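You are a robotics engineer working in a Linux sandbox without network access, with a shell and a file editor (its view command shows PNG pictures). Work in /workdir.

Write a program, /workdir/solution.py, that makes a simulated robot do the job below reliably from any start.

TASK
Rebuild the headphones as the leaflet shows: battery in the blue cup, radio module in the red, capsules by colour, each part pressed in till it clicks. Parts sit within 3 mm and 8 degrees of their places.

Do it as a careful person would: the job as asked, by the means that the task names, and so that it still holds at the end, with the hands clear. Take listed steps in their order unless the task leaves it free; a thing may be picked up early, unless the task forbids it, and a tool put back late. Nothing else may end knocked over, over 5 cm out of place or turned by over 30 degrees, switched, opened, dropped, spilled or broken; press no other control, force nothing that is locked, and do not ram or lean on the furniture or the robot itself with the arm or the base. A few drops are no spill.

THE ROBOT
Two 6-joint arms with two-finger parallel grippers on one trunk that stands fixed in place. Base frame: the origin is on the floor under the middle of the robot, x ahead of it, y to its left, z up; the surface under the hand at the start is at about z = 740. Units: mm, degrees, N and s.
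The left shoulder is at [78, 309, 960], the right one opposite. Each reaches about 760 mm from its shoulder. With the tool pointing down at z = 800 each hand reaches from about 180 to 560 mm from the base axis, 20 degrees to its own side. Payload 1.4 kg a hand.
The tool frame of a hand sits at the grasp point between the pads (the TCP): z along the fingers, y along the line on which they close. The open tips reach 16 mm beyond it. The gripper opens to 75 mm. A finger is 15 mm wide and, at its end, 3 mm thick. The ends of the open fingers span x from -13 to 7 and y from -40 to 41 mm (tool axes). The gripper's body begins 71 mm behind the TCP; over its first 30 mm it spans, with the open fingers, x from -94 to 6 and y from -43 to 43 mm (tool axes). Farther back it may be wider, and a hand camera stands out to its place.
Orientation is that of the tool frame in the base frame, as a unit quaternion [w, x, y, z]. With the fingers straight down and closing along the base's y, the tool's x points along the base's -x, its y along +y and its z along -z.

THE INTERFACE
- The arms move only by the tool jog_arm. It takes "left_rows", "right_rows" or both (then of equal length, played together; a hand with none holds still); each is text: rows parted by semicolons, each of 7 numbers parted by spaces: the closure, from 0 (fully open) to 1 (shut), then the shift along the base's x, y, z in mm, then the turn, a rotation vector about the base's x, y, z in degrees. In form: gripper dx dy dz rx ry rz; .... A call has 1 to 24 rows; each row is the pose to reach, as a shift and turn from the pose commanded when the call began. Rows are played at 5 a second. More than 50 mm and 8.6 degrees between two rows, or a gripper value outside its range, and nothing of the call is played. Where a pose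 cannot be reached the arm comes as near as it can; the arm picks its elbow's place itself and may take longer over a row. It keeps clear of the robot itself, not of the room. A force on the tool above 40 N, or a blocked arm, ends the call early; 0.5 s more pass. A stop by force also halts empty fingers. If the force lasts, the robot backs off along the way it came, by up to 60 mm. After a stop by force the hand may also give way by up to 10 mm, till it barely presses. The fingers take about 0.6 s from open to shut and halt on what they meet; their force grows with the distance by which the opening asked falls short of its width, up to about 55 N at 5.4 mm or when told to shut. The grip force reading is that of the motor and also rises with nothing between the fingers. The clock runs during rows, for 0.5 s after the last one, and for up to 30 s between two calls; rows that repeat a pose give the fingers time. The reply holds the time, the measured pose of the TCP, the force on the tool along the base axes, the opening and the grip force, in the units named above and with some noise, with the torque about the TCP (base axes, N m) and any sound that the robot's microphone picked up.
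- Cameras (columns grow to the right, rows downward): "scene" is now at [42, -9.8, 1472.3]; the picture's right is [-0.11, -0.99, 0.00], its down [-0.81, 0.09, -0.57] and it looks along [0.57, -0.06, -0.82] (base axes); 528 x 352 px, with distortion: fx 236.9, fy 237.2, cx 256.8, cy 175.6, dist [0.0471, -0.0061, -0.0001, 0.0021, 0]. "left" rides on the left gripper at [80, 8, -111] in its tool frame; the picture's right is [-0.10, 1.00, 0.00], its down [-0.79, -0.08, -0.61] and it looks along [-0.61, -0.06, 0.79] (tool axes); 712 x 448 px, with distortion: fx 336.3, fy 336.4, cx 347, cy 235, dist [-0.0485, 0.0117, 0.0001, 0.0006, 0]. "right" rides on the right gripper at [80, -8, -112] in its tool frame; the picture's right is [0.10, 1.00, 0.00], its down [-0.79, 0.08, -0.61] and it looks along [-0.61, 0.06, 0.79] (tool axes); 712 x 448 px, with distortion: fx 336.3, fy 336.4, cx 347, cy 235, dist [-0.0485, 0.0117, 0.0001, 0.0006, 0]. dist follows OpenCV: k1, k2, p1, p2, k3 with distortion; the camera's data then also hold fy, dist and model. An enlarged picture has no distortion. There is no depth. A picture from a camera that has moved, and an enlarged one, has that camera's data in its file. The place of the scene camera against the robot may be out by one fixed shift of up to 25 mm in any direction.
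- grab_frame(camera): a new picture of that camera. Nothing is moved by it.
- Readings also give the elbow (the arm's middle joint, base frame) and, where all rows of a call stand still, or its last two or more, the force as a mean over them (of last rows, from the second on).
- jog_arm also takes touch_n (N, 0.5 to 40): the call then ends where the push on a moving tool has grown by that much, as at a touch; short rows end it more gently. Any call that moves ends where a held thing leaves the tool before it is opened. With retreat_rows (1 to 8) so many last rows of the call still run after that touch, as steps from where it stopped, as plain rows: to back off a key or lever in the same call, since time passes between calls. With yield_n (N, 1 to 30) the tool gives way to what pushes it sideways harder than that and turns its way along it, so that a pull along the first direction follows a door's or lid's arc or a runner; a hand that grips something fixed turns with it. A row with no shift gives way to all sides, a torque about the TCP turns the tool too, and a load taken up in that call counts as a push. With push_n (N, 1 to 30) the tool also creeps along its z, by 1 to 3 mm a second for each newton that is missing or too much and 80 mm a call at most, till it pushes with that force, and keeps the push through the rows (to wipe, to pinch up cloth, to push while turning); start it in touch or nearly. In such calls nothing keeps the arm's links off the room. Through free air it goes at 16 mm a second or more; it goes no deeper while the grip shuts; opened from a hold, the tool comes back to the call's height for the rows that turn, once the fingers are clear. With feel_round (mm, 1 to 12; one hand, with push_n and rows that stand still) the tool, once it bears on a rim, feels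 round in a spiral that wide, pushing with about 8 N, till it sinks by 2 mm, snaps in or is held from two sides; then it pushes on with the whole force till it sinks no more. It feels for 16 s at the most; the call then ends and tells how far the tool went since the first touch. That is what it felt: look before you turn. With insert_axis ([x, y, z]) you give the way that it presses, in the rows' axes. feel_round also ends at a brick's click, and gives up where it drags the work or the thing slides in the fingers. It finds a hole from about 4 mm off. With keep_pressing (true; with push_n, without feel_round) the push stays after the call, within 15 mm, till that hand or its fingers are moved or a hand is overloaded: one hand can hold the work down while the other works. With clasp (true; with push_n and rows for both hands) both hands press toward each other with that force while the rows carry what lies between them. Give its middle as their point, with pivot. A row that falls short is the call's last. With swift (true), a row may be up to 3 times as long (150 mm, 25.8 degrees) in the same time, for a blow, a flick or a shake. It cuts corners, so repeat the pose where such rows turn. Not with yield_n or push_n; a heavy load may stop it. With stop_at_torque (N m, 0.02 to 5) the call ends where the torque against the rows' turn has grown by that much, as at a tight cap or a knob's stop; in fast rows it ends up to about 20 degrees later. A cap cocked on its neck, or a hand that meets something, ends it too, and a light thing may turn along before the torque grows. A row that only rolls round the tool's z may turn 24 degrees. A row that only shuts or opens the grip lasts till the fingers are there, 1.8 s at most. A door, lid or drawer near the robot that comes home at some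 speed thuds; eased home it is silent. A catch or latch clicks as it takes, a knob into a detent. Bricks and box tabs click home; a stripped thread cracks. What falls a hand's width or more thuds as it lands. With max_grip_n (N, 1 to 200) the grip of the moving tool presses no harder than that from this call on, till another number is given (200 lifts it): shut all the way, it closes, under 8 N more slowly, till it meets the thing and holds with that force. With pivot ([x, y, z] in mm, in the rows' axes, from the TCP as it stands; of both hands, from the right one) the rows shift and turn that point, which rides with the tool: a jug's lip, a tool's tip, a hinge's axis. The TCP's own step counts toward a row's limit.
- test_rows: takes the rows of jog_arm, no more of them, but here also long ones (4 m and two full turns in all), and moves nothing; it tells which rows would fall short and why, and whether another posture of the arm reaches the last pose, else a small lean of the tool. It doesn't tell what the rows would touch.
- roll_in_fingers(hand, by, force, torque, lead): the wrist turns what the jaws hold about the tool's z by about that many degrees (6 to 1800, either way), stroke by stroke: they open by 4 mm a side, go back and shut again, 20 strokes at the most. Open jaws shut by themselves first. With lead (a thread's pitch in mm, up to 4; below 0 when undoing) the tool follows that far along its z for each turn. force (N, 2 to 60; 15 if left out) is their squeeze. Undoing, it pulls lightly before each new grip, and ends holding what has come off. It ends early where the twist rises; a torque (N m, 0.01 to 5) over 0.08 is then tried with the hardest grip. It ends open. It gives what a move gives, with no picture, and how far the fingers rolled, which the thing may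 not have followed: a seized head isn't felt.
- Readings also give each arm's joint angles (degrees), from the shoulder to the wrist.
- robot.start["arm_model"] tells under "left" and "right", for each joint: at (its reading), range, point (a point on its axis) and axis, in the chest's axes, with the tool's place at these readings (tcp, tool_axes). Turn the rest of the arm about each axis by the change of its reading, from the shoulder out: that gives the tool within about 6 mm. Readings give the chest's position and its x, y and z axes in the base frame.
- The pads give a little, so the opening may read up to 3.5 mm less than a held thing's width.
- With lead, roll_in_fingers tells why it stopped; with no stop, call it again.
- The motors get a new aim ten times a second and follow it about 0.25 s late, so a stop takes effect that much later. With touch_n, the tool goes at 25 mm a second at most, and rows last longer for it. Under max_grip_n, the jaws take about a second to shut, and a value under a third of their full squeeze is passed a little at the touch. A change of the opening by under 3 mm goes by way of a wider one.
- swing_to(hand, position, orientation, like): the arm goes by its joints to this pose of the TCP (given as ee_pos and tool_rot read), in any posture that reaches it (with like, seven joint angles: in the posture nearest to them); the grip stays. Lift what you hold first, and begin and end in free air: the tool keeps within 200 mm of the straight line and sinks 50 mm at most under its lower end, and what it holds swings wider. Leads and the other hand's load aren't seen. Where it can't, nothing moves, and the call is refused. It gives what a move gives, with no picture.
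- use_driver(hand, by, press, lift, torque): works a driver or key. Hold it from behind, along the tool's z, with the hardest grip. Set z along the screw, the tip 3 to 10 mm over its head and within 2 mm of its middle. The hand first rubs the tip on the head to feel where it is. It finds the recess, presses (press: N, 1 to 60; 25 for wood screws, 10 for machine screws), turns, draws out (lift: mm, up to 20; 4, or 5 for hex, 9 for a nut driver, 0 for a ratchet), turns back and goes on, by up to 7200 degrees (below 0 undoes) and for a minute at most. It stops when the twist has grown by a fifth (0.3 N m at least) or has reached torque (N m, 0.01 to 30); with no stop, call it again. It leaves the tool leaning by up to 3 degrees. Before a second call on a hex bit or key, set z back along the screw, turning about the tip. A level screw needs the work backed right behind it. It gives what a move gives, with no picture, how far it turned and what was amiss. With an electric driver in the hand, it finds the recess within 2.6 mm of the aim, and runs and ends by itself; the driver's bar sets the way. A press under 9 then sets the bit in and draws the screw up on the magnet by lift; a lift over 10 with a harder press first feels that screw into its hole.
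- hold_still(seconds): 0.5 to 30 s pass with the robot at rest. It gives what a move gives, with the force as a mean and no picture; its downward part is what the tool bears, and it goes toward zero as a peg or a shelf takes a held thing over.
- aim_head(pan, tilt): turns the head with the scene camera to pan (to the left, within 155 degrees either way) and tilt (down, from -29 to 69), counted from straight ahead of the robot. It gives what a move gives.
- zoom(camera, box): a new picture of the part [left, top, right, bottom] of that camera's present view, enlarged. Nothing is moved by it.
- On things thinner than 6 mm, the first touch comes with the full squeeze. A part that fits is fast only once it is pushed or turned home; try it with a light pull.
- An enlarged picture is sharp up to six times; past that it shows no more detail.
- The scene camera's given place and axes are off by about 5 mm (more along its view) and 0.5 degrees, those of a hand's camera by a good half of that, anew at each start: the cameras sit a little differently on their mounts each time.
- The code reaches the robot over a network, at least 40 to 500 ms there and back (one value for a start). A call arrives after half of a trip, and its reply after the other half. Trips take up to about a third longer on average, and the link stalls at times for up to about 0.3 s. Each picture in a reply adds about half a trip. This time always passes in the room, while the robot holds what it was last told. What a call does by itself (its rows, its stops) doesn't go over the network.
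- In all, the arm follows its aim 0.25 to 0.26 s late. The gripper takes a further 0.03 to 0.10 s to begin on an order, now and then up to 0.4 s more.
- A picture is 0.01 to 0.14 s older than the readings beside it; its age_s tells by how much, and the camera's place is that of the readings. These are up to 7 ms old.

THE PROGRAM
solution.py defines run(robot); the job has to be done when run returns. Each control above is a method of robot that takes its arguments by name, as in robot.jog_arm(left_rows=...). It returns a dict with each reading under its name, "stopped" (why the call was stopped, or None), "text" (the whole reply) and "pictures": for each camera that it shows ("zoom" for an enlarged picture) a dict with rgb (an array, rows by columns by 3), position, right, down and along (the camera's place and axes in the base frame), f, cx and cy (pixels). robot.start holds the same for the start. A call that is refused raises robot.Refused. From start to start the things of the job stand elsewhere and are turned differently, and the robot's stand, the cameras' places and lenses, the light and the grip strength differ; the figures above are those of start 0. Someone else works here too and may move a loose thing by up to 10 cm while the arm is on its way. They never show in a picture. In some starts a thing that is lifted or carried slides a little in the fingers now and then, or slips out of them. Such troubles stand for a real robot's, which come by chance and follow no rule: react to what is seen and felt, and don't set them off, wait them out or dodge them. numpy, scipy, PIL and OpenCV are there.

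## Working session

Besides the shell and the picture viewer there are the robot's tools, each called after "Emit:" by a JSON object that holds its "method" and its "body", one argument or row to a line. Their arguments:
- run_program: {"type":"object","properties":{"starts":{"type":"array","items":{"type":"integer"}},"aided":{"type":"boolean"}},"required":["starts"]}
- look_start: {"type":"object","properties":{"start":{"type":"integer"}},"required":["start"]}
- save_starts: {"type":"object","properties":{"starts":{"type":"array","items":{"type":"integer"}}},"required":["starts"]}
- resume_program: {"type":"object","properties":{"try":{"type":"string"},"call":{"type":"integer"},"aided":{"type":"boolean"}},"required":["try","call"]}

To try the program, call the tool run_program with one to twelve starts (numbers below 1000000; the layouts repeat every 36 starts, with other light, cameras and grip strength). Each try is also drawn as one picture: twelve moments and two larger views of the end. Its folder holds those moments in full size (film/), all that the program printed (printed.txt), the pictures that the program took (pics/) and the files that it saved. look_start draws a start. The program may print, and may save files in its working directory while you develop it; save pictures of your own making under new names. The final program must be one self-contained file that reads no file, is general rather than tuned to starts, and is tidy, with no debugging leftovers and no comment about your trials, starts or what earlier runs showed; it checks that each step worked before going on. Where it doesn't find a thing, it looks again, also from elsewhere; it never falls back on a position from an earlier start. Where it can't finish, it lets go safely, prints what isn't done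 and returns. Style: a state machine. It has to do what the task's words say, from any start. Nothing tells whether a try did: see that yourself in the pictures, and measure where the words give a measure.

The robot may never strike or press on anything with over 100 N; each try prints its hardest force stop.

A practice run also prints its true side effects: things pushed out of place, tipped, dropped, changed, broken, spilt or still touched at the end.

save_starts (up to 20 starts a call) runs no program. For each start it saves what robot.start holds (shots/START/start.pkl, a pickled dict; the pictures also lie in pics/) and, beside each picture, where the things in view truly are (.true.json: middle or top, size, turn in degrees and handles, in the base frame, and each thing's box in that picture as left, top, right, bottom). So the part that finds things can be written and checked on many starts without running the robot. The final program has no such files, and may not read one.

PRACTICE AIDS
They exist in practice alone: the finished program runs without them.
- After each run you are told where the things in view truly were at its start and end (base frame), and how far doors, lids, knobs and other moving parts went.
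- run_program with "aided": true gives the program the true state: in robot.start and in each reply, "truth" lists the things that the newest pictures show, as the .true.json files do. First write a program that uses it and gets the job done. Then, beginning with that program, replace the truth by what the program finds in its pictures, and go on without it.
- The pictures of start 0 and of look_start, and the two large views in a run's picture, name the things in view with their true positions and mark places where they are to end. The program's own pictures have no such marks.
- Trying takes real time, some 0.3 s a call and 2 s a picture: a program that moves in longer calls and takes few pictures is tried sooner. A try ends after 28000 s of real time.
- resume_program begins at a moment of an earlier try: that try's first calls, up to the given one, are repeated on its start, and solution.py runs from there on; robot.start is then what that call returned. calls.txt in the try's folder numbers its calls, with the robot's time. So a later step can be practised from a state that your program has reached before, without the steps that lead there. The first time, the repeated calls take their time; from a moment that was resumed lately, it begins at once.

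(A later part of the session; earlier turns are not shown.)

Emit:
{"method": "run_program", "body": {
  "starts": [24,25,26,27,28,29,30,31,32,33,34,35]
}}

```text
start 24: the program ran to its end; ended at 344 s after 231 calls; force stops 0; side effects: none; picture: runs/035_start24/film.png
truly, at the start (base frame, mm): bare headphone frame middle [601.0, 50.0, 753.0], turned -90.0 degrees; headphone battery middle [415.0, 215.0, 746.0], turned -137.0 degrees; radio module middle [384.0, -36.0, 746.0], turned 31.0 degrees; baffle ring middle [538.0, 241.0, 748.0], turned 45.0 degrees; blue speaker capsule middle [435.0, 327.0, 748.0], turned 164.0 degrees; ear pad middle [687.0, 246.0, 753.0], turned 89.0 degrees; baffle ring middle [517.0, -124.0, 748.0], turned -3.0 degrees; red speaker capsule middle [417.0, -140.0, 748.0], turned 101.0 degrees; ear pad middle [645.0, -157.0, 753.0], turned -144.0 degrees; headband cushion middle [481.0, -242.0, 753.0], turned 34.0 degrees; wheelhouse roof middle [545.0, -322.0, 751.0], turned -70.0 degrees; wheelhouse middle [530.0, -395.0, 755.0], turned -105.0 degrees; deckhouse middle [675.0, -365.0, 755.0], turned -28.0 degrees
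truly, at the end (base frame, mm): bare headphone frame middle [606.0, 45.0, 753.0], turned -90.0 degrees; headphone battery middle [550.0, 108.0, 751.0], turned -90.0 degrees; radio module middle [550.0, -18.0, 751.0], turned -91.0 degrees; baffle ring middle [550.0, 108.0, 769.0], turned 12.0 degrees; blue speaker capsule middle [435.0, 327.0, 748.0], turned 164.0 degrees; ear pad middle [687.0, 246.0, 753.0], turned 89.0 degrees; baffle ring middle [517.0, -124.0, 748.0], turned -3.0 degrees; red speaker capsule middle [417.0, -140.0, 748.0], turned 101.0 degrees; ear pad middle [645.0, -157.0, 753.0], turned -144.0 degrees; headband cushion middle [481.0, -242.0, 753.0], turned 34.0 degrees; brown carton right bottom flap middle [460.0, 710.0, 744.0], turned to -0.0 degrees (shut 90.0, open 0.0); wheelhouse middle [530.0, -395.0, 755.0], turned -105.0 degrees; brown carton back bottom flap middle [456.0, 740.0, 751.0], turned to 0.0 degrees (shut 90.0, open 0.0); blue tape gun middle [564.0, 499.0, 769.0], turned 10.0 degrees; model sea base middle [572.0, -620.0, 756.0], turned -90.0 degrees; wheelhouse roof middle [545.0, -322.0, 751.0], turned -70.0 degrees
truly, parts that move: brown carton right bottom flap turns from 90 (shut) to 0 (open) degrees: -0 at the start, -0 to -0 on the way, -0 at the end; brown carton back bottom flap turns from 90 (shut) to 0 (open) degrees: 0 at the start, 0 to 0 on the way, 0 at the end; brown carton right wall turns from 90 (shut) to 0 (open) degrees: 2 at the start, 2 to 2 on the way, 2 at the end; brown carton back wall turns from 90 (shut) to 0 (open) degrees: 178 at the start, 178 to 178 on the way, 178 at the end
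Not done: baffle ring (red), blue capsule (blue), red capsule (red), ear pad (blue), ear pad (red), cushion (band)

start 25: the program ran to its end; ended at 892 s after 611 calls; force stops 0; side effects: none; picture: runs/035_start25/film.png
truly, at the start (base frame, mm): bare headphone frame middle [584.0, 36.0, 753.0], turned -87.0 degrees; headphone battery middle [385.0, 177.0, 746.0], turned 88.0 degrees; radio module middle [393.0, -79.0, 746.0], turned -130.0 degrees; baffle ring middle [494.0, 273.0, 748.0], turned -106.0 degrees; blue speaker capsule middle [399.0, 259.0, 748.0], turned -180.0 degrees; ear pad middle [648.0, 213.0, 753.0], turned -96.0 degrees; baffle ring middle [399.0, 40.0, 748.0], turned -63.0 degrees; red speaker capsule middle [362.0, -210.0, 748.0], turned 177.0 degrees; ear pad middle [582.0, -166.0, 753.0], turned 168.0 degrees; headband cushion middle [438.0, -162.0, 753.0], turned -51.0 degrees; wheelhouse middle [480.0, -395.0, 755.0], turned -105.0 degrees; wheelhouse roof middle [495.0, -322.0, 751.0], turned -70.0 degrees; model sea base middle [522.0, -620.0, 756.0], turned -90.0 degrees; deckhouse middle [625.0, -365.0, 755.0], turned -28.0 degrees
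truly, at the end (base frame, mm): bare headphone frame middle [488.0, 0.0, 753.0], turned 160.0 degrees; baffle ring middle [566.0, 31.0, 769.0], turned 37.0 degrees; blue speaker capsule middle [566.0, 31.0, 778.0], turned -59.0 degrees; ear pad middle [566.0, 31.0, 788.0], turned 67.0 degrees; baffle ring middle [448.0, 74.0, 769.0], turned 176.0 degrees; red speaker capsule middle [448.0, 74.0, 778.0], turned 132.0 degrees; ear pad middle [448.0, 74.0, 788.0], turned 76.0 degrees; headband cushion middle [458.0, -83.0, 756.0], turned 160.0 degrees; wheelhouse middle [480.0, -395.0, 755.0], turned -105.0 degrees; brown carton right bottom flap middle [410.0, 710.0, 744.0], turned to -0.0 degrees (shut 90.0, open 0.0); brown carton back bottom flap middle [406.0, 740.0, 751.0], turned to 0.0 degrees (shut 90.0, open 0.0); blue tape gun middle [514.0, 499.0, 769.0], turned 10.0 degrees; model sea base middle [522.0, -620.0, 756.0], turned -90.0 degrees; wheelhouse roof middle [495.0, -322.0, 751.0], turned -70.0 degrees; brown carton right wall middle [490.0, 710.0, 744.0], turned to 2.0 degrees (shut 90.0, open 0.0); brown carton back wall middle [490.0, 740.0, 751.0], turned to 178.0 degrees (shut 90.0, open 0.0)
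truly, parts that move: brown carton right bottom flap turns from 90 (shut) to 0 (open) degrees: -0 at the start, -0 to -0 on the way, -0 at the end; brown carton back bottom flap turns from 90 (shut) to 0 (open) degrees: 0 at the start, 0 to 0 on the way, 0 at the end; brown carton right wall turns from 90 (shut) to 0 (open) degrees: 2 at the start, 2 to 2 on the way, 2 at the end; brown carton back wall turns from 90 (shut) to 0 (open) degrees: 178 at the start, 178 to 178 on the way, 178 at the end; brown carton back top flap turns from 90 (shut) to 0 (open) degrees: 0 at the start, 0 to 0 on the way, 0 at the end
The headphones are rebuilt.

start 26: the program ran to its end; ended at 566 s after 371 calls; force stops 0; side effects: none; picture: runs/035_start26/film.png
truly, at the start (base frame, mm): bare headphone frame middle [471.0, -9.0, 753.0], turned -98.0 degrees; headphone battery middle [287.0, 36.0, 746.0], turned 42.0 degrees; radio module middle [290.0, -113.0, 746.0], turned -173.0 degrees; baffle ring middle [381.0, 228.0, 748.0], turned -1.0 degrees; blue speaker capsule middle [261.0, 183.0, 748.0], turned -104.0 degrees; ear pad middle [507.0, 222.0, 753.0], turned -50.0 degrees; baffle ring middle [389.0, -321.0, 748.0], turned 90.0 degrees; red speaker capsule middle [322.0, -185.0, 748.0], turned -22.0 degrees; ear pad middle [522.0, -250.0, 753.0], turned 106.0 degrees; headband cushion middle [277.0, -41.0, 753.0], turned -96.0 degrees; wheelhouse roof middle [395.0, -422.0, 751.0], turned -70.0 degrees; wheelhouse middle [380.0, -495.0, 755.0], turned -105.0 degrees; deckhouse middle [525.0, -465.0, 755.0], turned -28.0 degrees; headphone leaflet middle [726.0, -48.0, 873.0], turned -96.0 degrees
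truly, at the end (base frame, mm): bare headphone frame middle [474.0, -10.0, 753.0], turned -99.0 degrees; baffle ring middle [429.0, 62.0, 769.0], turned -101.0 degrees; blue speaker capsule middle [429.0, 62.0, 778.0], turned -19.0 degrees; ear pad middle [429.0, 62.0, 788.0], turned -94.0 degrees; baffle ring middle [409.0, -63.0, 769.0], turned 69.0 degrees; red speaker capsule middle [409.0, -63.0, 778.0], turned -46.0 degrees; ear pad middle [409.0, -63.0, 788.0], turned 91.0 degrees; headband cushion middle [562.0, -24.0, 756.0], turned -99.0 degrees; brown carton right bottom flap middle [310.0, 610.0, 744.0], turned to -0.0 degrees (shut 90.0, open 0.0); wheelhouse middle [380.0, -495.0, 755.0], turned -105.0 degrees; brown carton back bottom flap middle [306.0, 640.0, 751.0], turned to 0.0 degrees (shut 90.0, open 0.0); brown carton right wall middle [390.0, 610.0, 744.0], turned to 2.0 degrees (shut 90.0, open 0.0); wheelhouse roof middle [395.0, -422.0, 751.0], turned -70.0 degrees; brown carton back wall middle [390.0, 640.0, 751.0], turned to 178.0 degrees (shut 90.0, open 0.0); blue tape gun middle [414.0, 399.0, 769.0], turned 10.0 degrees; brown carton back top flap middle [474.0, 640.0, 751.0], turned to 0.0 degrees (shut 90.0, open 0.0)
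truly, parts that move: brown carton right wall turns from 90 (shut) to 0 (open) degrees: 2 at the start, 2 to 2 on the way, 2 at the end; brown carton back wall turns from 90 (shut) to 0 (open) degrees: 178 at the start, 178 to 178 on the way, 178 at the end; brown carton right top flap turns from 90 (shut) to 0 (open) degrees: -0 at the start, -0 to -0 on the way, -0 at the end; brown carton back top flap turns from 90 (shut) to 0 (open) degrees: 0 at the start, 0 to 0 on the way, 0 at the end; brown carton right bottom flap turns from 90 (shut) to 0 (open) degrees: -0 at the start, -0 to -0 on the way, -0 at the end; brown carton back bottom flap turns from 90 (shut) to 0 (open) degrees: 0 at the start, 0 to 0 on the way, 0 at the end
The headphones are rebuilt.

start 27: the program ran to its end; ended at 675 s after 437 calls; force stops 0; side effects: none; picture: runs/035_start27/film.png
truly, at the start (base frame, mm): bare headphone frame middle [568.0, -96.0, 753.0], turned -8.0 degrees; headphone battery middle [512.0, 119.0, 746.0], turned -126.0 degrees; radio module middle [401.0, -186.0, 746.0], turned 110.0 degrees; baffle ring middle [513.0, 207.0, 748.0], turned 98.0 degrees; blue speaker capsule middle [399.0, 215.0, 748.0], turned -74.0 degrees; ear pad middle [662.0, 152.0, 753.0], turned 111.0 degrees; baffle ring middle [540.0, -280.0, 748.0], turned 25.0 degrees; red speaker capsule middle [407.0, -263.0, 748.0], turned -101.0 degrees; ear pad middle [689.0, -291.0, 753.0], turned 147.0 degrees; headband cushion middle [419.0, -70.0, 753.0], turned -86.0 degrees; brown carton right bottom flap middle [460.0, 610.0, 744.0], turned to -0.0 degrees (shut 90.0, open 0.0); blue tape gun middle [564.0, 399.0, 769.0], turned 10.0 degrees; brown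 carton back bottom flap middle [456.0, 640.0, 751.0], turned to 0.0 degrees (shut 90.0, open 0.0); wheelhouse roof middle [545.0, -422.0, 751.0], turned -70.0 degrees; brown carton right wall middle [540.0, 610.0, 744.0], turned to 2.0 degrees (shut 90.0, open 0.0); brown carton back wall middle [540.0, 640.0, 751.0], turned to 178.0 degrees (shut 90.0, open 0.0)
truly, at the end (base frame, mm): bare headphone frame middle [497.0, 45.0, 753.0], turned 47.0 degrees; baffle ring middle [581.0, 53.0, 769.0], turned 8.0 degrees; blue speaker capsule middle [495.0, -39.0, 778.0], turned -100.0 degrees; ear pad middle [581.0, 53.0, 788.0], turned 95.0 degrees; baffle ring middle [495.0, -39.0, 769.0], turned 110.0 degrees; red speaker capsule middle [581.0, 53.0, 778.0], turned -114.0 degrees; ear pad middle [495.0, -39.0, 788.0], turned -142.0 degrees; headband cushion middle [432.0, 105.0, 756.0], turned 48.0 degrees; brown carton right bottom flap middle [460.0, 610.0, 744.0], turned to -0.0 degrees (shut 90.0, open 0.0); brown carton back bottom flap middle [456.0, 640.0, 751.0], turned to 0.0 degrees (shut 90.0, open 0.0); wheelhouse middle [530.0, -495.0, 755.0], turned -105.0 degrees; wheelhouse roof middle [545.0, -422.0, 751.0], turned -70.0 degrees; brown carton right wall middle [540.0, 610.0, 744.0], turned to 2.0 degrees (shut 90.0, open 0.0); brown carton back wall middle [540.0, 640.0, 751.0], turned to 178.0 degrees (shut 90.0, open 0.0); brown carton front bottom flap middle [456.0, 780.0, 742.0], turned to 0.0 degrees (shut 90.0, open 0.0); blue tape gun middle [564.0, 399.0, 769.0], turned 10.0 degrees
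truly, parts that move: brown carton right bottom flap turns from 90 (shut) to 0 (open) degrees: -0 at the start, -0 to -0 on the way, -0 at the end; brown carton back bottom flap turns from 90 (shut) to 0 (open) degrees: 0 at the start, 0 to 0 on the way, 0 at the end; brown carton right wall turns from 90 (shut) to 0 (open) degrees: 2 at the start, 2 to 2 on the way, 2 at the end; brown carton back wall turns from 90 (shut) to 0 (open) degrees: 178 at the start, 178 to 178 on the way, 178 at the end; brown carton front bottom flap turns from 90 (shut) to 0 (open) degrees: 0 at the start, 0 to 0 on the way, 0 at the end; brown carton left bottom flap turns from 90 (shut) to 0 (open) degrees: 0 at the start, 0 to 0 on the way, 0 at the end; brown carton back top flap turns from 90 (shut) to 0 (open) degrees: 0 at the start, 0 to 0 on the way, 0 at the end
The headphones are rebuilt.

start 28: the program ran to its end; ended at 739 s after 467 calls; force stops 0; side effects: none; picture: runs/035_start28/film.png
truly, at the start (base frame, mm): bare headphone frame middle [538.0, 14.0, 753.0], turned -178.0 degrees; headphone battery middle [365.0, 86.0, 746.0], turned 64.0 degrees; radio module middle [297.0, -85.0, 746.0], turned 89.0 degrees; baffle ring middle [440.0, 188.0, 748.0], turned -10.0 degrees; blue speaker capsule middle [338.0, 220.0, 748.0], turned 128.0 degrees; ear pad middle [582.0, 230.0, 753.0], turned -42.0 degrees; baffle ring middle [450.0, -181.0, 748.0], turned 172.0 degrees; red speaker capsule middle [342.0, -190.0, 748.0], turned -89.0 degrees; ear pad middle [580.0, -161.0, 753.0], turned -81.0 degrees; headband cushion middle [325.0, -7.0, 753.0], turned 135.0 degrees; blue tape gun middle [464.0, 449.0, 769.0], turned 10.0 degrees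; wheelhouse roof middle [445.0, -372.0, 751.0], turned -70.0 degrees; brown carton right bottom flap middle [360.0, 660.0, 744.0], turned to -0.0 degrees (shut 90.0, open 0.0); brown carton back bottom flap middle [356.0, 690.0, 751.0], turned to 0.0 degrees (shut 90.0, open 0.0); brown carton right wall middle [440.0, 660.0, 744.0], turned to 2.0 degrees (shut 90.0, open 0.0); wheelhouse middle [430.0, -445.0, 755.0], turned -105.0 degrees
truly, at the end (base frame, mm): bare headphone frame middle [536.0, 13.0, 753.0], turned -178.0 degrees; baffle ring middle [597.0, 72.0, 769.0], turned -45.0 degrees; blue speaker capsule middle [338.0, 220.0, 748.0], turned 128.0 degrees; ear pad middle [582.0, 230.0, 753.0], turned -42.0 degrees; baffle ring middle [453.0, 52.0, 774.0], turned 167.0 degrees; red speaker capsule middle [342.0, -190.0, 748.0], turned -89.0 degrees; ear pad middle [580.0, -161.0, 753.0], turned -81.0 degrees; headband cushion middle [325.0, -7.0, 753.0], turned 135.0 degrees; brown carton right bottom flap middle [360.0, 660.0, 744.0], turned to -0.0 degrees (shut 90.0, open 0.0); wheelhouse middle [430.0, -445.0, 755.0], turned -105.0 degrees; brown carton back bottom flap middle [356.0, 690.0, 751.0], turned to 0.0 degrees (shut 90.0, open 0.0); blue tape gun middle [464.0, 449.0, 769.0], turned 10.0 degrees; brown carton right wall middle [440.0, 660.0, 744.0], turned to 2.0 degrees (shut 90.0, open 0.0); wheelhouse roof middle [445.0, -372.0, 751.0], turned -70.0 degrees; brown carton back wall middle [440.0, 690.0, 751.0], turned to 178.0 degrees (shut 90.0, open 0.0); model sea base middle [472.0, -670.0, 756.0], turned -90.0 degrees
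truly, parts that move: brown carton right bottom flap turns from 90 (shut) to 0 (open) degrees: -0 at the start, -0 to -0 on the way, -0 at the end; brown carton back bottom flap turns from 90 (shut) to 0 (open) degrees: 0 at the start, 0 to 0 on the way, 0 at the end; brown carton right wall turns from 90 (shut) to 0 (open) degrees: 2 at the start, 2 to 2 on the way, 2 at the end; brown carton back wall turns from 90 (shut) to 0 (open) degrees: 178 at the start, 178 to 178 on the way, 178 at the end
Not done: baffle ring (red), blue capsule (blue), red capsule (red), ear pad (blue), ear pad (red), cushion (band)

start 29: the program ran to its end; ended at 723 s after 537 calls; force stops 0; side effects: none; picture: runs/035_start29/film.png
truly, at the start (base frame, mm): bare headphone frame middle [602.0, 35.0, 753.0], turned -69.0 degrees; headphone battery middle [436.0, -36.0, 746.0], turned -118.0 degrees; radio module middle [450.0, -240.0, 746.0], turned 175.0 degrees; baffle ring middle [521.0, 283.0, 748.0], turned -79.0 degrees; blue speaker capsule middle [410.0, 215.0, 748.0], turned 136.0 degrees; ear pad middle [660.0, 291.0, 753.0], turned 91.0 degrees; baffle ring middle [545.0, -210.0, 748.0], turned 117.0 degrees; red speaker capsule middle [414.0, -189.0, 748.0], turned -85.0 degrees; ear pad middle [690.0, -209.0, 753.0], turned 59.0 degrees; headband cushion middle [376.0, -39.0, 753.0], turned 114.0 degrees; wheelhouse roof middle [545.0, -372.0, 751.0], turned -70.0 degrees; wheelhouse middle [530.0, -445.0, 755.0], turned -105.0 degrees; deckhouse middle [675.0, -415.0, 755.0], turned -28.0 degrees
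truly, at the end (base frame, mm): bare headphone frame middle [513.0, -109.0, 753.0], turned 16.0 degrees; baffle ring middle [467.0, -179.0, 769.0], turned 18.0 degrees; blue speaker capsule middle [467.0, -179.0, 778.0], turned -161.0 degrees; ear pad middle [467.0, -179.0, 788.0], turned 100.0 degrees; baffle ring middle [589.0, -146.0, 769.0], turned -119.0 degrees; red speaker capsule middle [589.0, -146.0, 778.0], turned 30.0 degrees; ear pad middle [589.0, -146.0, 788.0], turned -160.0 degrees; headband cushion middle [489.0, -23.0, 756.0], turned 15.0 degrees; brown carton back bottom flap middle [456.0, 690.0, 751.0], turned to 0.0 degrees (shut 90.0, open 0.0); wheelhouse middle [530.0, -445.0, 755.0], turned -105.0 degrees; wheelhouse roof middle [545.0, -372.0, 751.0], turned -70.0 degrees; brown carton back wall middle [540.0, 690.0, 751.0], turned to 178.0 degrees (shut 90.0, open 0.0); blue tape gun middle [564.0, 449.0, 769.0], turned 10.0 degrees; model sea base middle [572.0, -670.0, 756.0], turned -90.0 degrees; brown carton left bottom flap middle [460.0, 860.0, 748.0], turned to 0.0 degrees (shut 90.0, open 0.0)
truly, parts that move: brown carton back bottom flap turns from 90 (shut) to 0 (open) degrees: 0 at the start, 0 to 0 on the way, 0 at the end; brown carton right wall turns from 90 (shut) to 0 (open) degrees: 2 at the start, 2 to 2 on the way, 2 at the end; brown carton back wall turns from 90 (shut) to 0 (open) degrees: 178 at the start, 178 to 178 on the way, 178 at the end; brown carton right bottom flap turns from 90 (shut) to 0 (open) degrees: -0 at the start, -0 to -0 on the way, -0 at the end; brown carton left bottom flap turns from 90 (shut) to 0 (open) degrees: 0 at the start, 0 to 0 on the way, 0 at the end; brown carton back top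 flap turns from 90 (shut) to 0 (open) degrees: 0 at the start, 0 to 0 on the way, 0 at the end
The headphones are rebuilt.

start 30: the program ran to its end; ended at 558 s after 370 calls; force stops 0; side effects: none; picture: runs/035_start30/film.png
truly, at the start (base frame, mm): bare headphone frame middle [592.0, 115.0, 753.0], turned -85.0 degrees; headphone battery middle [327.0, 273.0, 746.0], turned -136.0 degrees; radio module middle [341.0, -92.0, 746.0], turned -49.0 degrees; baffle ring middle [417.0, 234.0, 748.0], turned -79.0 degrees; blue speaker capsule middle [365.0, 342.0, 748.0], turned -115.0 degrees; ear pad middle [664.0, 376.0, 753.0], turned -155.0 degrees; baffle ring middle [505.0, -63.0, 748.0], turned 178.0 degrees; red speaker capsule middle [422.0, 7.0, 748.0], turned -94.0 degrees; ear pad middle [625.0, -111.0, 753.0], turned -89.0 degrees; headband cushion middle [483.0, 368.0, 753.0], turned 45.0 degrees; wheelhouse roof middle [495.0, -272.0, 751.0], turned -70.0 degrees; wheelhouse middle [480.0, -345.0, 755.0], turned -105.0 degrees; deckhouse middle [625.0, -315.0, 755.0], turned -28.0 degrees; blue tape gun middle [514.0, 549.0, 769.0], turned 10.0 degrees
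truly, at the end (base frame, mm): bare headphone frame middle [469.0, 184.0, 753.0], turned 17.0 degrees; baffle ring middle [425.0, 112.0, 769.0], turned -60.0 degrees; blue speaker capsule middle [425.0, 112.0, 778.0], turned -115.0 degrees; ear pad middle [425.0, 112.0, 788.0], turned -148.0 degrees; baffle ring middle [545.0, 148.0, 769.0], turned -85.0 degrees; red speaker capsule middle [545.0, 148.0, 778.0], turned -18.0 degrees; ear pad middle [545.0, 148.0, 788.0], turned 32.0 degrees; headband cushion middle [443.0, 268.0, 756.0], turned 17.0 degrees; model sea base middle [522.0, -570.0, 756.0], turned -90.0 degrees; blue tape gun middle [514.0, 549.0, 769.0], turned 10.0 degrees; wheelhouse middle [480.0, -345.0, 755.0], turned -105.0 degrees; brown carton back bottom flap middle [406.0, 790.0, 751.0], turned to 0.0 degrees (shut 90.0, open 0.0); wheelhouse roof middle [495.0, -272.0, 751.0], turned -70.0 degrees; brown carton back wall middle [490.0, 790.0, 751.0], turned to 178.0 degrees (shut 90.0, open 0.0)
truly, parts that move: brown carton right wall turns from 90 (shut) to 0 (open) degrees: 2 at the start, 2 to 2 on the way, 2 at the end; brown carton back wall turns from 90 (shut) to 0 (open) degrees: 178 at the start, 178 to 178 on the way, 178 at the end; brown carton back bottom flap turns from 90 (shut) to 0 (open) degrees: 0 at the start, 0 to 0 on the way, 0 at the end; brown carton right bottom flap turns from 90 (shut) to 0 (open) degrees: -0 at the start, -0 to -0 on the way, -0 at the end; brown carton back top flap turns from 90 (shut) to 0 (open) degrees: 0 at the start, 0 to 0 on the way, 0 at the end
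The headphones are rebuilt.

start 31: the program ran to its end; ended at 609 s after 381 calls; force stops 0; side effects: none; picture: runs/035_start31/film.png
truly, at the start (base frame, mm): bare headphone frame middle [517.0, 8.0, 753.0], turned -92.0 degrees; headphone battery middle [358.0, 192.0, 746.0], turned 88.0 degrees; radio module middle [327.0, -20.0, 746.0], turned -101.0 degrees; baffle ring middle [446.0, 200.0, 748.0], turned 108.0 degrees; blue speaker capsule middle [318.0, 296.0, 748.0], turned 60.0 degrees; ear pad middle [582.0, 231.0, 753.0], turned -142.0 degrees; baffle ring middle [451.0, -178.0, 748.0], turned 73.0 degrees; red speaker capsule middle [328.0, -121.0, 748.0], turned 178.0 degrees; ear pad middle [608.0, -173.0, 753.0], turned -87.0 degrees; headband cushion middle [317.0, 98.0, 753.0], turned 35.0 degrees; wheelhouse roof middle [445.0, -372.0, 751.0], turned -70.0 degrees; wheelhouse middle [430.0, -445.0, 755.0], turned -105.0 degrees; blue tape gun middle [464.0, 449.0, 769.0], turned 10.0 degrees; deckhouse middle [575.0, -415.0, 755.0], turned -28.0 degrees
truly, at the end (base frame, mm): bare headphone frame middle [464.0, 129.0, 753.0], turned 5.0 degrees; baffle ring middle [406.0, 68.0, 769.0], turned 111.0 degrees; blue speaker capsule middle [406.0, 68.0, 778.0], turned -156.0 degrees; ear pad middle [406.0, 68.0, 788.0], turned -145.0 degrees; baffle ring middle [532.0, 79.0, 769.0], turned 139.0 degrees; red speaker capsule middle [532.0, 79.0, 778.0], turned 21.0 degrees; ear pad middle [532.0, 79.0, 788.0], turned 76.0 degrees; headband cushion middle [456.0, 217.0, 756.0], turned 5.0 degrees; brown carton right bottom flap middle [360.0, 660.0, 744.0], turned to -0.0 degrees (shut 90.0, open 0.0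); wheelhouse middle [430.0, -445.0, 755.0], turned -105.0 degrees; brown carton back bottom flap middle [356.0, 690.0, 751.0], turned to 0.0 degrees (shut 90.0, open 0.0); blue tape gun middle [464.0, 449.0, 769.0], turned 10.0 degrees; brown carton right wall middle [440.0, 660.0, 744.0], turned to 2.0 degrees (shut 90.0, open 0.0); wheelhouse roof middle [445.0, -372.0, 751.0], turned -70.0 degrees; brown carton back wall middle [440.0, 690.0, 751.0], turned to 178.0 degrees (shut 90.0, open 0.0); model sea base middle [472.0, -670.0, 756.0], turned -90.0 degrees
truly, parts that move: brown carton back wall turns from 90 (shut) to 0 (open) degrees: 178 at the start, 178 to 178 on the way, 178 at the end; brown carton right top flap turns from 90 (shut) to 0 (open) degrees: -0 at the start, -0 to -0 on the way, -0 at the end; brown carton back top flap turns from 90 (shut) to 0 (open) degrees: 0 at the start, 0 to 0 on the way, 0 at the end; brown carton front bottom flap turns from 90 (shut) to 0 (open) degrees: 0 at the start, 0 to 0 on the way, 0 at the end; brown carton right bottom flap turns from 90 (shut) to 0 (open) degrees: -0 at the start, -0 to -0 on the way, -0 at the end; brown carton back bottom flap turns from 90 (shut) to 0 (open) degrees: 0 at the start, 0 to 0 on the way, 0 at the end; brown carton right wall turns from 90 (shut) to 0 (open) degrees: 2 at the start, 2 to 2 on the way, 2 at the end
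The headphones are rebuilt.

start 32: the program ran to its end; ended at 625 s after 414 calls; force stops 0; side effects: none; picture: runs/035_start32/film.png
truly, at the start (base frame, mm): bare headphone frame middle [643.0, 1.0, 753.0], turned -92.0 degrees; headphone battery middle [486.0, 12.0, 746.0], turned -125.0 degrees; radio module middle [499.0, -71.0, 746.0], turned -126.0 degrees; baffle ring middle [497.0, 218.0, 748.0], turned 61.0 degrees; blue speaker capsule middle [384.0, 202.0, 748.0], turned 138.0 degrees; ear pad middle [684.0, 196.0, 753.0], turned -155.0 degrees; baffle ring middle [533.0, -210.0, 748.0], turned 84.0 degrees; red speaker capsule middle [444.0, -253.0, 748.0], turned 94.0 degrees; ear pad middle [673.0, -200.0, 753.0], turned -118.0 degrees; headband cushion middle [464.0, 78.0, 753.0], turned 174.0 degrees; wheelhouse roof middle [545.0, -372.0, 751.0], turned -70.0 degrees
truly, at the end (base frame, mm): bare headphone frame middle [584.0, -84.0, 753.0], turned -169.0 degrees; baffle ring middle [636.0, -17.0, 769.0], turned -64.0 degrees; blue speaker capsule middle [636.0, -17.0, 778.0], turned -6.0 degrees; ear pad middle [636.0, -17.0, 788.0], turned 65.0 degrees; baffle ring middle [512.0, -41.0, 769.0], turned 49.0 degrees; red speaker capsule middle [512.0, -41.0, 778.0], turned 46.0 degrees; ear pad middle [512.0, -41.0, 788.0], turned -176.0 degrees; headband cushion middle [601.0, -171.0, 756.0], turned -169.0 degrees; brown carton back bottom flap middle [456.0, 690.0, 751.0], turned to 0.0 degrees (shut 90.0, open 0.0); wheelhouse middle [530.0, -445.0, 755.0], turned -105.0 degrees; blue tape gun middle [564.0, 449.0, 769.0], turned 10.0 degrees; wheelhouse roof middle [545.0, -372.0, 751.0], turned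 -70.0 degrees; brown carton back wall middle [540.0, 690.0, 751.0], turned to 178.0 degrees (shut 90.0, open 0.0); model sea base middle [572.0, -670.0, 756.0], turned -90.0 degrees; brown carton back top flap middle [624.0, 690.0, 751.0], turned to 0.0 degrees (shut 90.0, open 0.0)
truly, parts that move: brown carton back bottom flap turns from 90 (shut) to 0 (open) degrees: 0 at the start, 0 to 0 on the way, 0 at the end; brown carton right wall turns from 90 (shut) to 0 (open) degrees: 2 at the start, 2 to 2 on the way, 2 at the end; brown carton back wall turns from 90 (shut) to 0 (open) degrees: 178 at the start, 178 to 178 on the way, 178 at the end; brown carton right top flap turns from 90 (shut) to 0 (open) degrees: -0 at the start, -0 to -0 on the way, -0 at the end; brown carton left bottom flap turns from 90 (shut) to 0 (open) degrees: 0 at the start, 0 to 0 on the way, 0 at the end; brown carton back top flap turns from 90 (shut) to 0 (open) degrees: 0 at the start, 0 to 0 on the way, 0 at the end
The headphones are rebuilt.

start 33: the program ran to its end; ended at 550 s after 374 calls; force stops 0; side effects: none; picture: runs/035_start33/film.png
truly, at the start (base frame, mm): bare headphone frame middle [499.0, 88.0, 753.0], turned -91.0 degrees; headphone battery middle [303.0, 257.0, 746.0], turned 158.0 degrees; radio module middle [335.0, 18.0, 746.0], turned 15.0 degrees; baffle ring middle [433.0, 293.0, 748.0], turned -86.0 degrees; blue speaker capsule middle [285.0, 372.0, 748.0], turned -12.0 degrees; ear pad middle [591.0, 296.0, 753.0], turned 131.0 degrees; baffle ring middle [418.0, -79.0, 748.0], turned 179.0 degrees; red speaker capsule middle [262.0, -136.0, 748.0], turned 73.0 degrees; ear pad middle [566.0, -120.0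, 753.0], turned -48.0 degrees; headband cushion middle [321.0, 114.0, 753.0], turned -40.0 degrees; wheelhouse roof middle [445.0, -272.0, 751.0], turned -70.0 degrees; wheelhouse middle [430.0, -345.0, 755.0], turned -105.0 degrees; blue tape gun middle [464.0, 549.0, 769.0], turned 10.0 degrees
truly, at the end (base frame, mm): bare headphone frame middle [442.0, 181.0, 753.0], turned -47.0 degrees; baffle ring middle [358.0, 188.0, 769.0], turned -117.0 degrees; blue speaker capsule middle [358.0, 188.0, 778.0], turned -39.0 degrees; ear pad middle [358.0, 188.0, 788.0], turned 27.0 degrees; baffle ring middle [444.0, 97.0, 769.0], turned -70.0 degrees; red speaker capsule middle [444.0, 97.0, 778.0], turned 146.0 degrees; ear pad middle [444.0, 97.0, 788.0], turned 6.0 degrees; headband cushion middle [506.0, 242.0, 756.0], turned -47.0 degrees; blue tape gun middle [464.0, 549.0, 769.0], turned 10.0 degrees; model sea base middle [472.0, -570.0, 756.0], turned -90.0 degrees; wheelhouse middle [430.0, -345.0, 755.0], turned -105.0 degrees; brown carton back bottom flap middle [356.0, 790.0, 751.0], turned to 0.0 degrees (shut 90.0, open 0.0); brown carton right wall middle [440.0, 760.0, 744.0], turned to 2.0 degrees (shut 90.0, open 0.0); wheelhouse roof middle [445.0, -272.0, 751.0], turned -70.0 degrees; brown carton back wall middle [440.0, 790.0, 751.0], turned to 178.0 degrees (shut 90.0, open 0.0); model hull middle [625.0, -570.0, 760.0], turned -88.0 degrees
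truly, parts that move: brown carton back bottom flap turns from 90 (shut) to 0 (open) degrees: 0 at the start, 0 to 0 on the way, 0 at the end; brown carton right wall turns from 90 (shut) to 0 (open) degrees: 2 at the start, 2 to 2 on the way, 2 at the end; brown carton back wall turns from 90 (shut) to 0 (open) degrees: 178 at the start, 178 to 178 on the way, 178 at the end; brown carton right bottom flap turns from 90 (shut) to 0 (open) degrees: -0 at the start, -0 to -0 on the way, -0 at the end
The headphones are rebuilt.

start 34: the program ran to its end; ended at 610 s after 384 calls; force stops 0; side effects: none; picture: runs/035_start34/film.png
truly, at the start (base frame, mm): bare headphone frame middle [583.0, 45.0, 753.0], turned -87.0 degrees; headphone battery middle [342.0, 180.0, 746.0], turned -36.0 degrees; radio module middle [354.0, 56.0, 746.0], turned 117.0 degrees; baffle ring middle [526.0, 282.0, 748.0], turned -83.0 degrees; blue speaker capsule middle [414.0, 234.0, 748.0], turned -74.0 degrees; ear pad middle [643.0, 334.0, 753.0], turned 168.0 degrees; baffle ring middle [477.0, -140.0, 748.0], turned -54.0 degrees; red speaker capsule middle [343.0, -192.0, 748.0], turned 104.0 degrees; ear pad middle [627.0, -158.0, 753.0], turned -110.0 degrees; headband cushion middle [426.0, 365.0, 753.0], turned 179.0 degrees; wheelhouse roof middle [495.0, -322.0, 751.0], turned -70.0 degrees
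truly, at the end (base frame, mm): bare headphone frame middle [470.0, 201.0, 753.0], turned -150.0 degrees; baffle ring middle [496.0, 281.0, 769.0], turned 169.0 degrees; blue speaker capsule middle [496.0, 281.0, 778.0], turned -60.0 degrees; ear pad middle [496.0, 281.0, 788.0], turned 57.0 degrees; baffle ring middle [388.0, 218.0, 769.0], turned -40.0 degrees; red speaker capsule middle [388.0, 218.0, 778.0], turned -1.0 degrees; ear pad middle [388.0, 218.0, 788.0], turned -151.0 degrees; headband cushion middle [515.0, 125.0, 756.0], turned -150.0 degrees; wheelhouse middle [480.0, -395.0, 755.0], turned -105.0 degrees; brown carton back bottom flap middle [406.0, 740.0, 751.0], turned to 0.0 degrees (shut 90.0, open 0.0); blue tape gun middle [514.0, 499.0, 769.0], turned 10.0 degrees; model sea base middle [522.0, -620.0, 756.0], turned -90.0 degrees; brown carton right wall middle [490.0, 710.0, 744.0], turned to 2.0 degrees (shut 90.0, open 0.0); brown carton back wall middle [490.0, 740.0, 751.0], turned to 178.0 degrees (shut 90.0, open 0.0); wheelhouse roof middle [495.0, -322.0, 751.0], turned -70.0 degrees; brown carton back top flap middle [574.0, 740.0, 751.0], turned to 0.0 degrees (shut 90.0, open 0.0)
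truly, parts that move: brown carton back bottom flap turns from 90 (shut) to 0 (open) degrees: 0 at the start, 0 to 0 on the way, 0 at the end; brown carton right wall turns from 90 (shut) to 0 (open) degrees: 2 at the start, 2 to 2 on the way, 2 at the end; brown carton back wall turns from 90 (shut) to 0 (open) degrees: 178 at the start, 178 to 178 on the way, 178 at the end; brown carton right top flap turns from 90 (shut) to 0 (open) degrees: -0 at the start, -0 to -0 on the way, -0 at the end; brown carton right bottom flap turns from 90 (shut) to 0 (open) degrees: -0 at the start, -0 to -0 on the way, -0 at the end; brown carton back top flap turns from 90 (shut) to 0 (open) degrees: 0 at the start, 0 to 0 on the way, 0 at the end
The headphones are rebuilt.

start 35: the program ran to its end; ended at 578 s after 416 calls; force stops 0; side effects: none; picture: runs/035_start35/film.png
truly, at the start (base frame, mm): bare headphone frame middle [590.0, -33.0, 753.0], turned -87.0 degrees; headphone battery middle [435.0, 48.0, 746.0], turned 73.0 degrees; radio module middle [434.0, -83.0, 746.0], turned -12.0 degrees; baffle ring middle [583.0, 152.0, 748.0], turned 80.0 degrees; blue speaker capsule middle [388.0, 229.0, 748.0], turned -58.0 degrees; ear pad middle [588.0, 279.0, 753.0], turned -104.0 degrees; baffle ring middle [483.0, -217.0, 748.0], turned 155.0 degrees; red speaker capsule middle [363.0, -205.0, 748.0], turned 138.0 degrees; ear pad middle [628.0, -234.0, 753.0], turned -134.0 degrees; headband cushion middle [437.0, 136.0, 753.0], turned 161.0 degrees; wheelhouse roof middle [495.0, -372.0, 751.0], turned -70.0 degrees; blue tape gun middle [514.0, 449.0, 769.0], turned 10.0 degrees; brown carton right bottom flap middle [410.0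, 660.0, 744.0], turned to -0.0 degrees (shut 90.0, open 0.0); wheelhouse middle [480.0, -445.0, 755.0], turned -105.0 degrees; brown carton back bottom flap middle [406.0, 690.0, 751.0], turned to 0.0 degrees (shut 90.0, open 0.0); brown carton back wall middle [490.0, 690.0, 751.0], turned to 178.0 degrees (shut 90.0, open 0.0)
truly, at the end (base frame, mm): bare headphone frame middle [473.0, -9.0, 753.0], turned 173.0 degrees; baffle ring middle [542.0, 38.0, 769.0], turned -25.0 degrees; blue speaker capsule middle [542.0, 38.0, 778.0], turned 139.0 degrees; ear pad middle [542.0, 38.0, 788.0], turned 151.0 degrees; baffle ring middle [417.0, 55.0, 769.0], turned 169.0 degrees; red speaker capsule middle [417.0, 55.0, 778.0], turned 65.0 degrees; ear pad middle [417.0, 55.0, 788.0], turned 122.0 degrees; headband cushion middle [462.0, -97.0, 756.0], turned 172.0 degrees; brown carton right bottom flap middle [410.0, 660.0, 744.0], turned to -0.0 degrees (shut 90.0, open 0.0); brown carton back bottom flap middle [406.0, 690.0, 751.0], turned to 0.0 degrees (shut 90.0, open 0.0); wheelhouse middle [480.0, -445.0, 755.0], turned -105.0 degrees; brown carton right wall middle [490.0, 660.0, 744.0], turned to 2.0 degrees (shut 90.0, open 0.0); blue tape gun middle [514.0, 449.0, 769.0], turned 10.0 degrees; wheelhouse roof middle [495.0, -372.0, 751.0], turned -70.0 degrees; brown carton back wall middle [490.0, 690.0, 751.0], turned to 178.0 degrees (shut 90.0, open 0.0); model sea base middle [522.0, -670.0, 756.0], turned -90.0 degrees
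truly, parts that move: brown carton right bottom flap turns from 90 (shut) to 0 (open) degrees: -0 at the start, -0 to -0 on the way, -0 at the end; brown carton back bottom flap turns from 90 (shut) to 0 (open) degrees: 0 at the start, 0 to 0 on the way, 0 at the end; brown carton back wall turns from 90 (shut) to 0 (open) degrees: 178 at the start, 178 to 178 on the way, 178 at the end; brown carton right wall turns from 90 (shut) to 0 (open) degrees: 2 at the start, 2 to 2 on the way, 2 at the end; brown carton front bottom flap turns from 90 (shut) to 0 (open) degrees: 0 at the start, 0 to 0 on the way, 0 at the end; brown carton right top flap turns from 90 (shut) to 0 (open) degrees: -0 at the start, -0 to -0 on the way, -0 at the end
The headphones are rebuilt.
```

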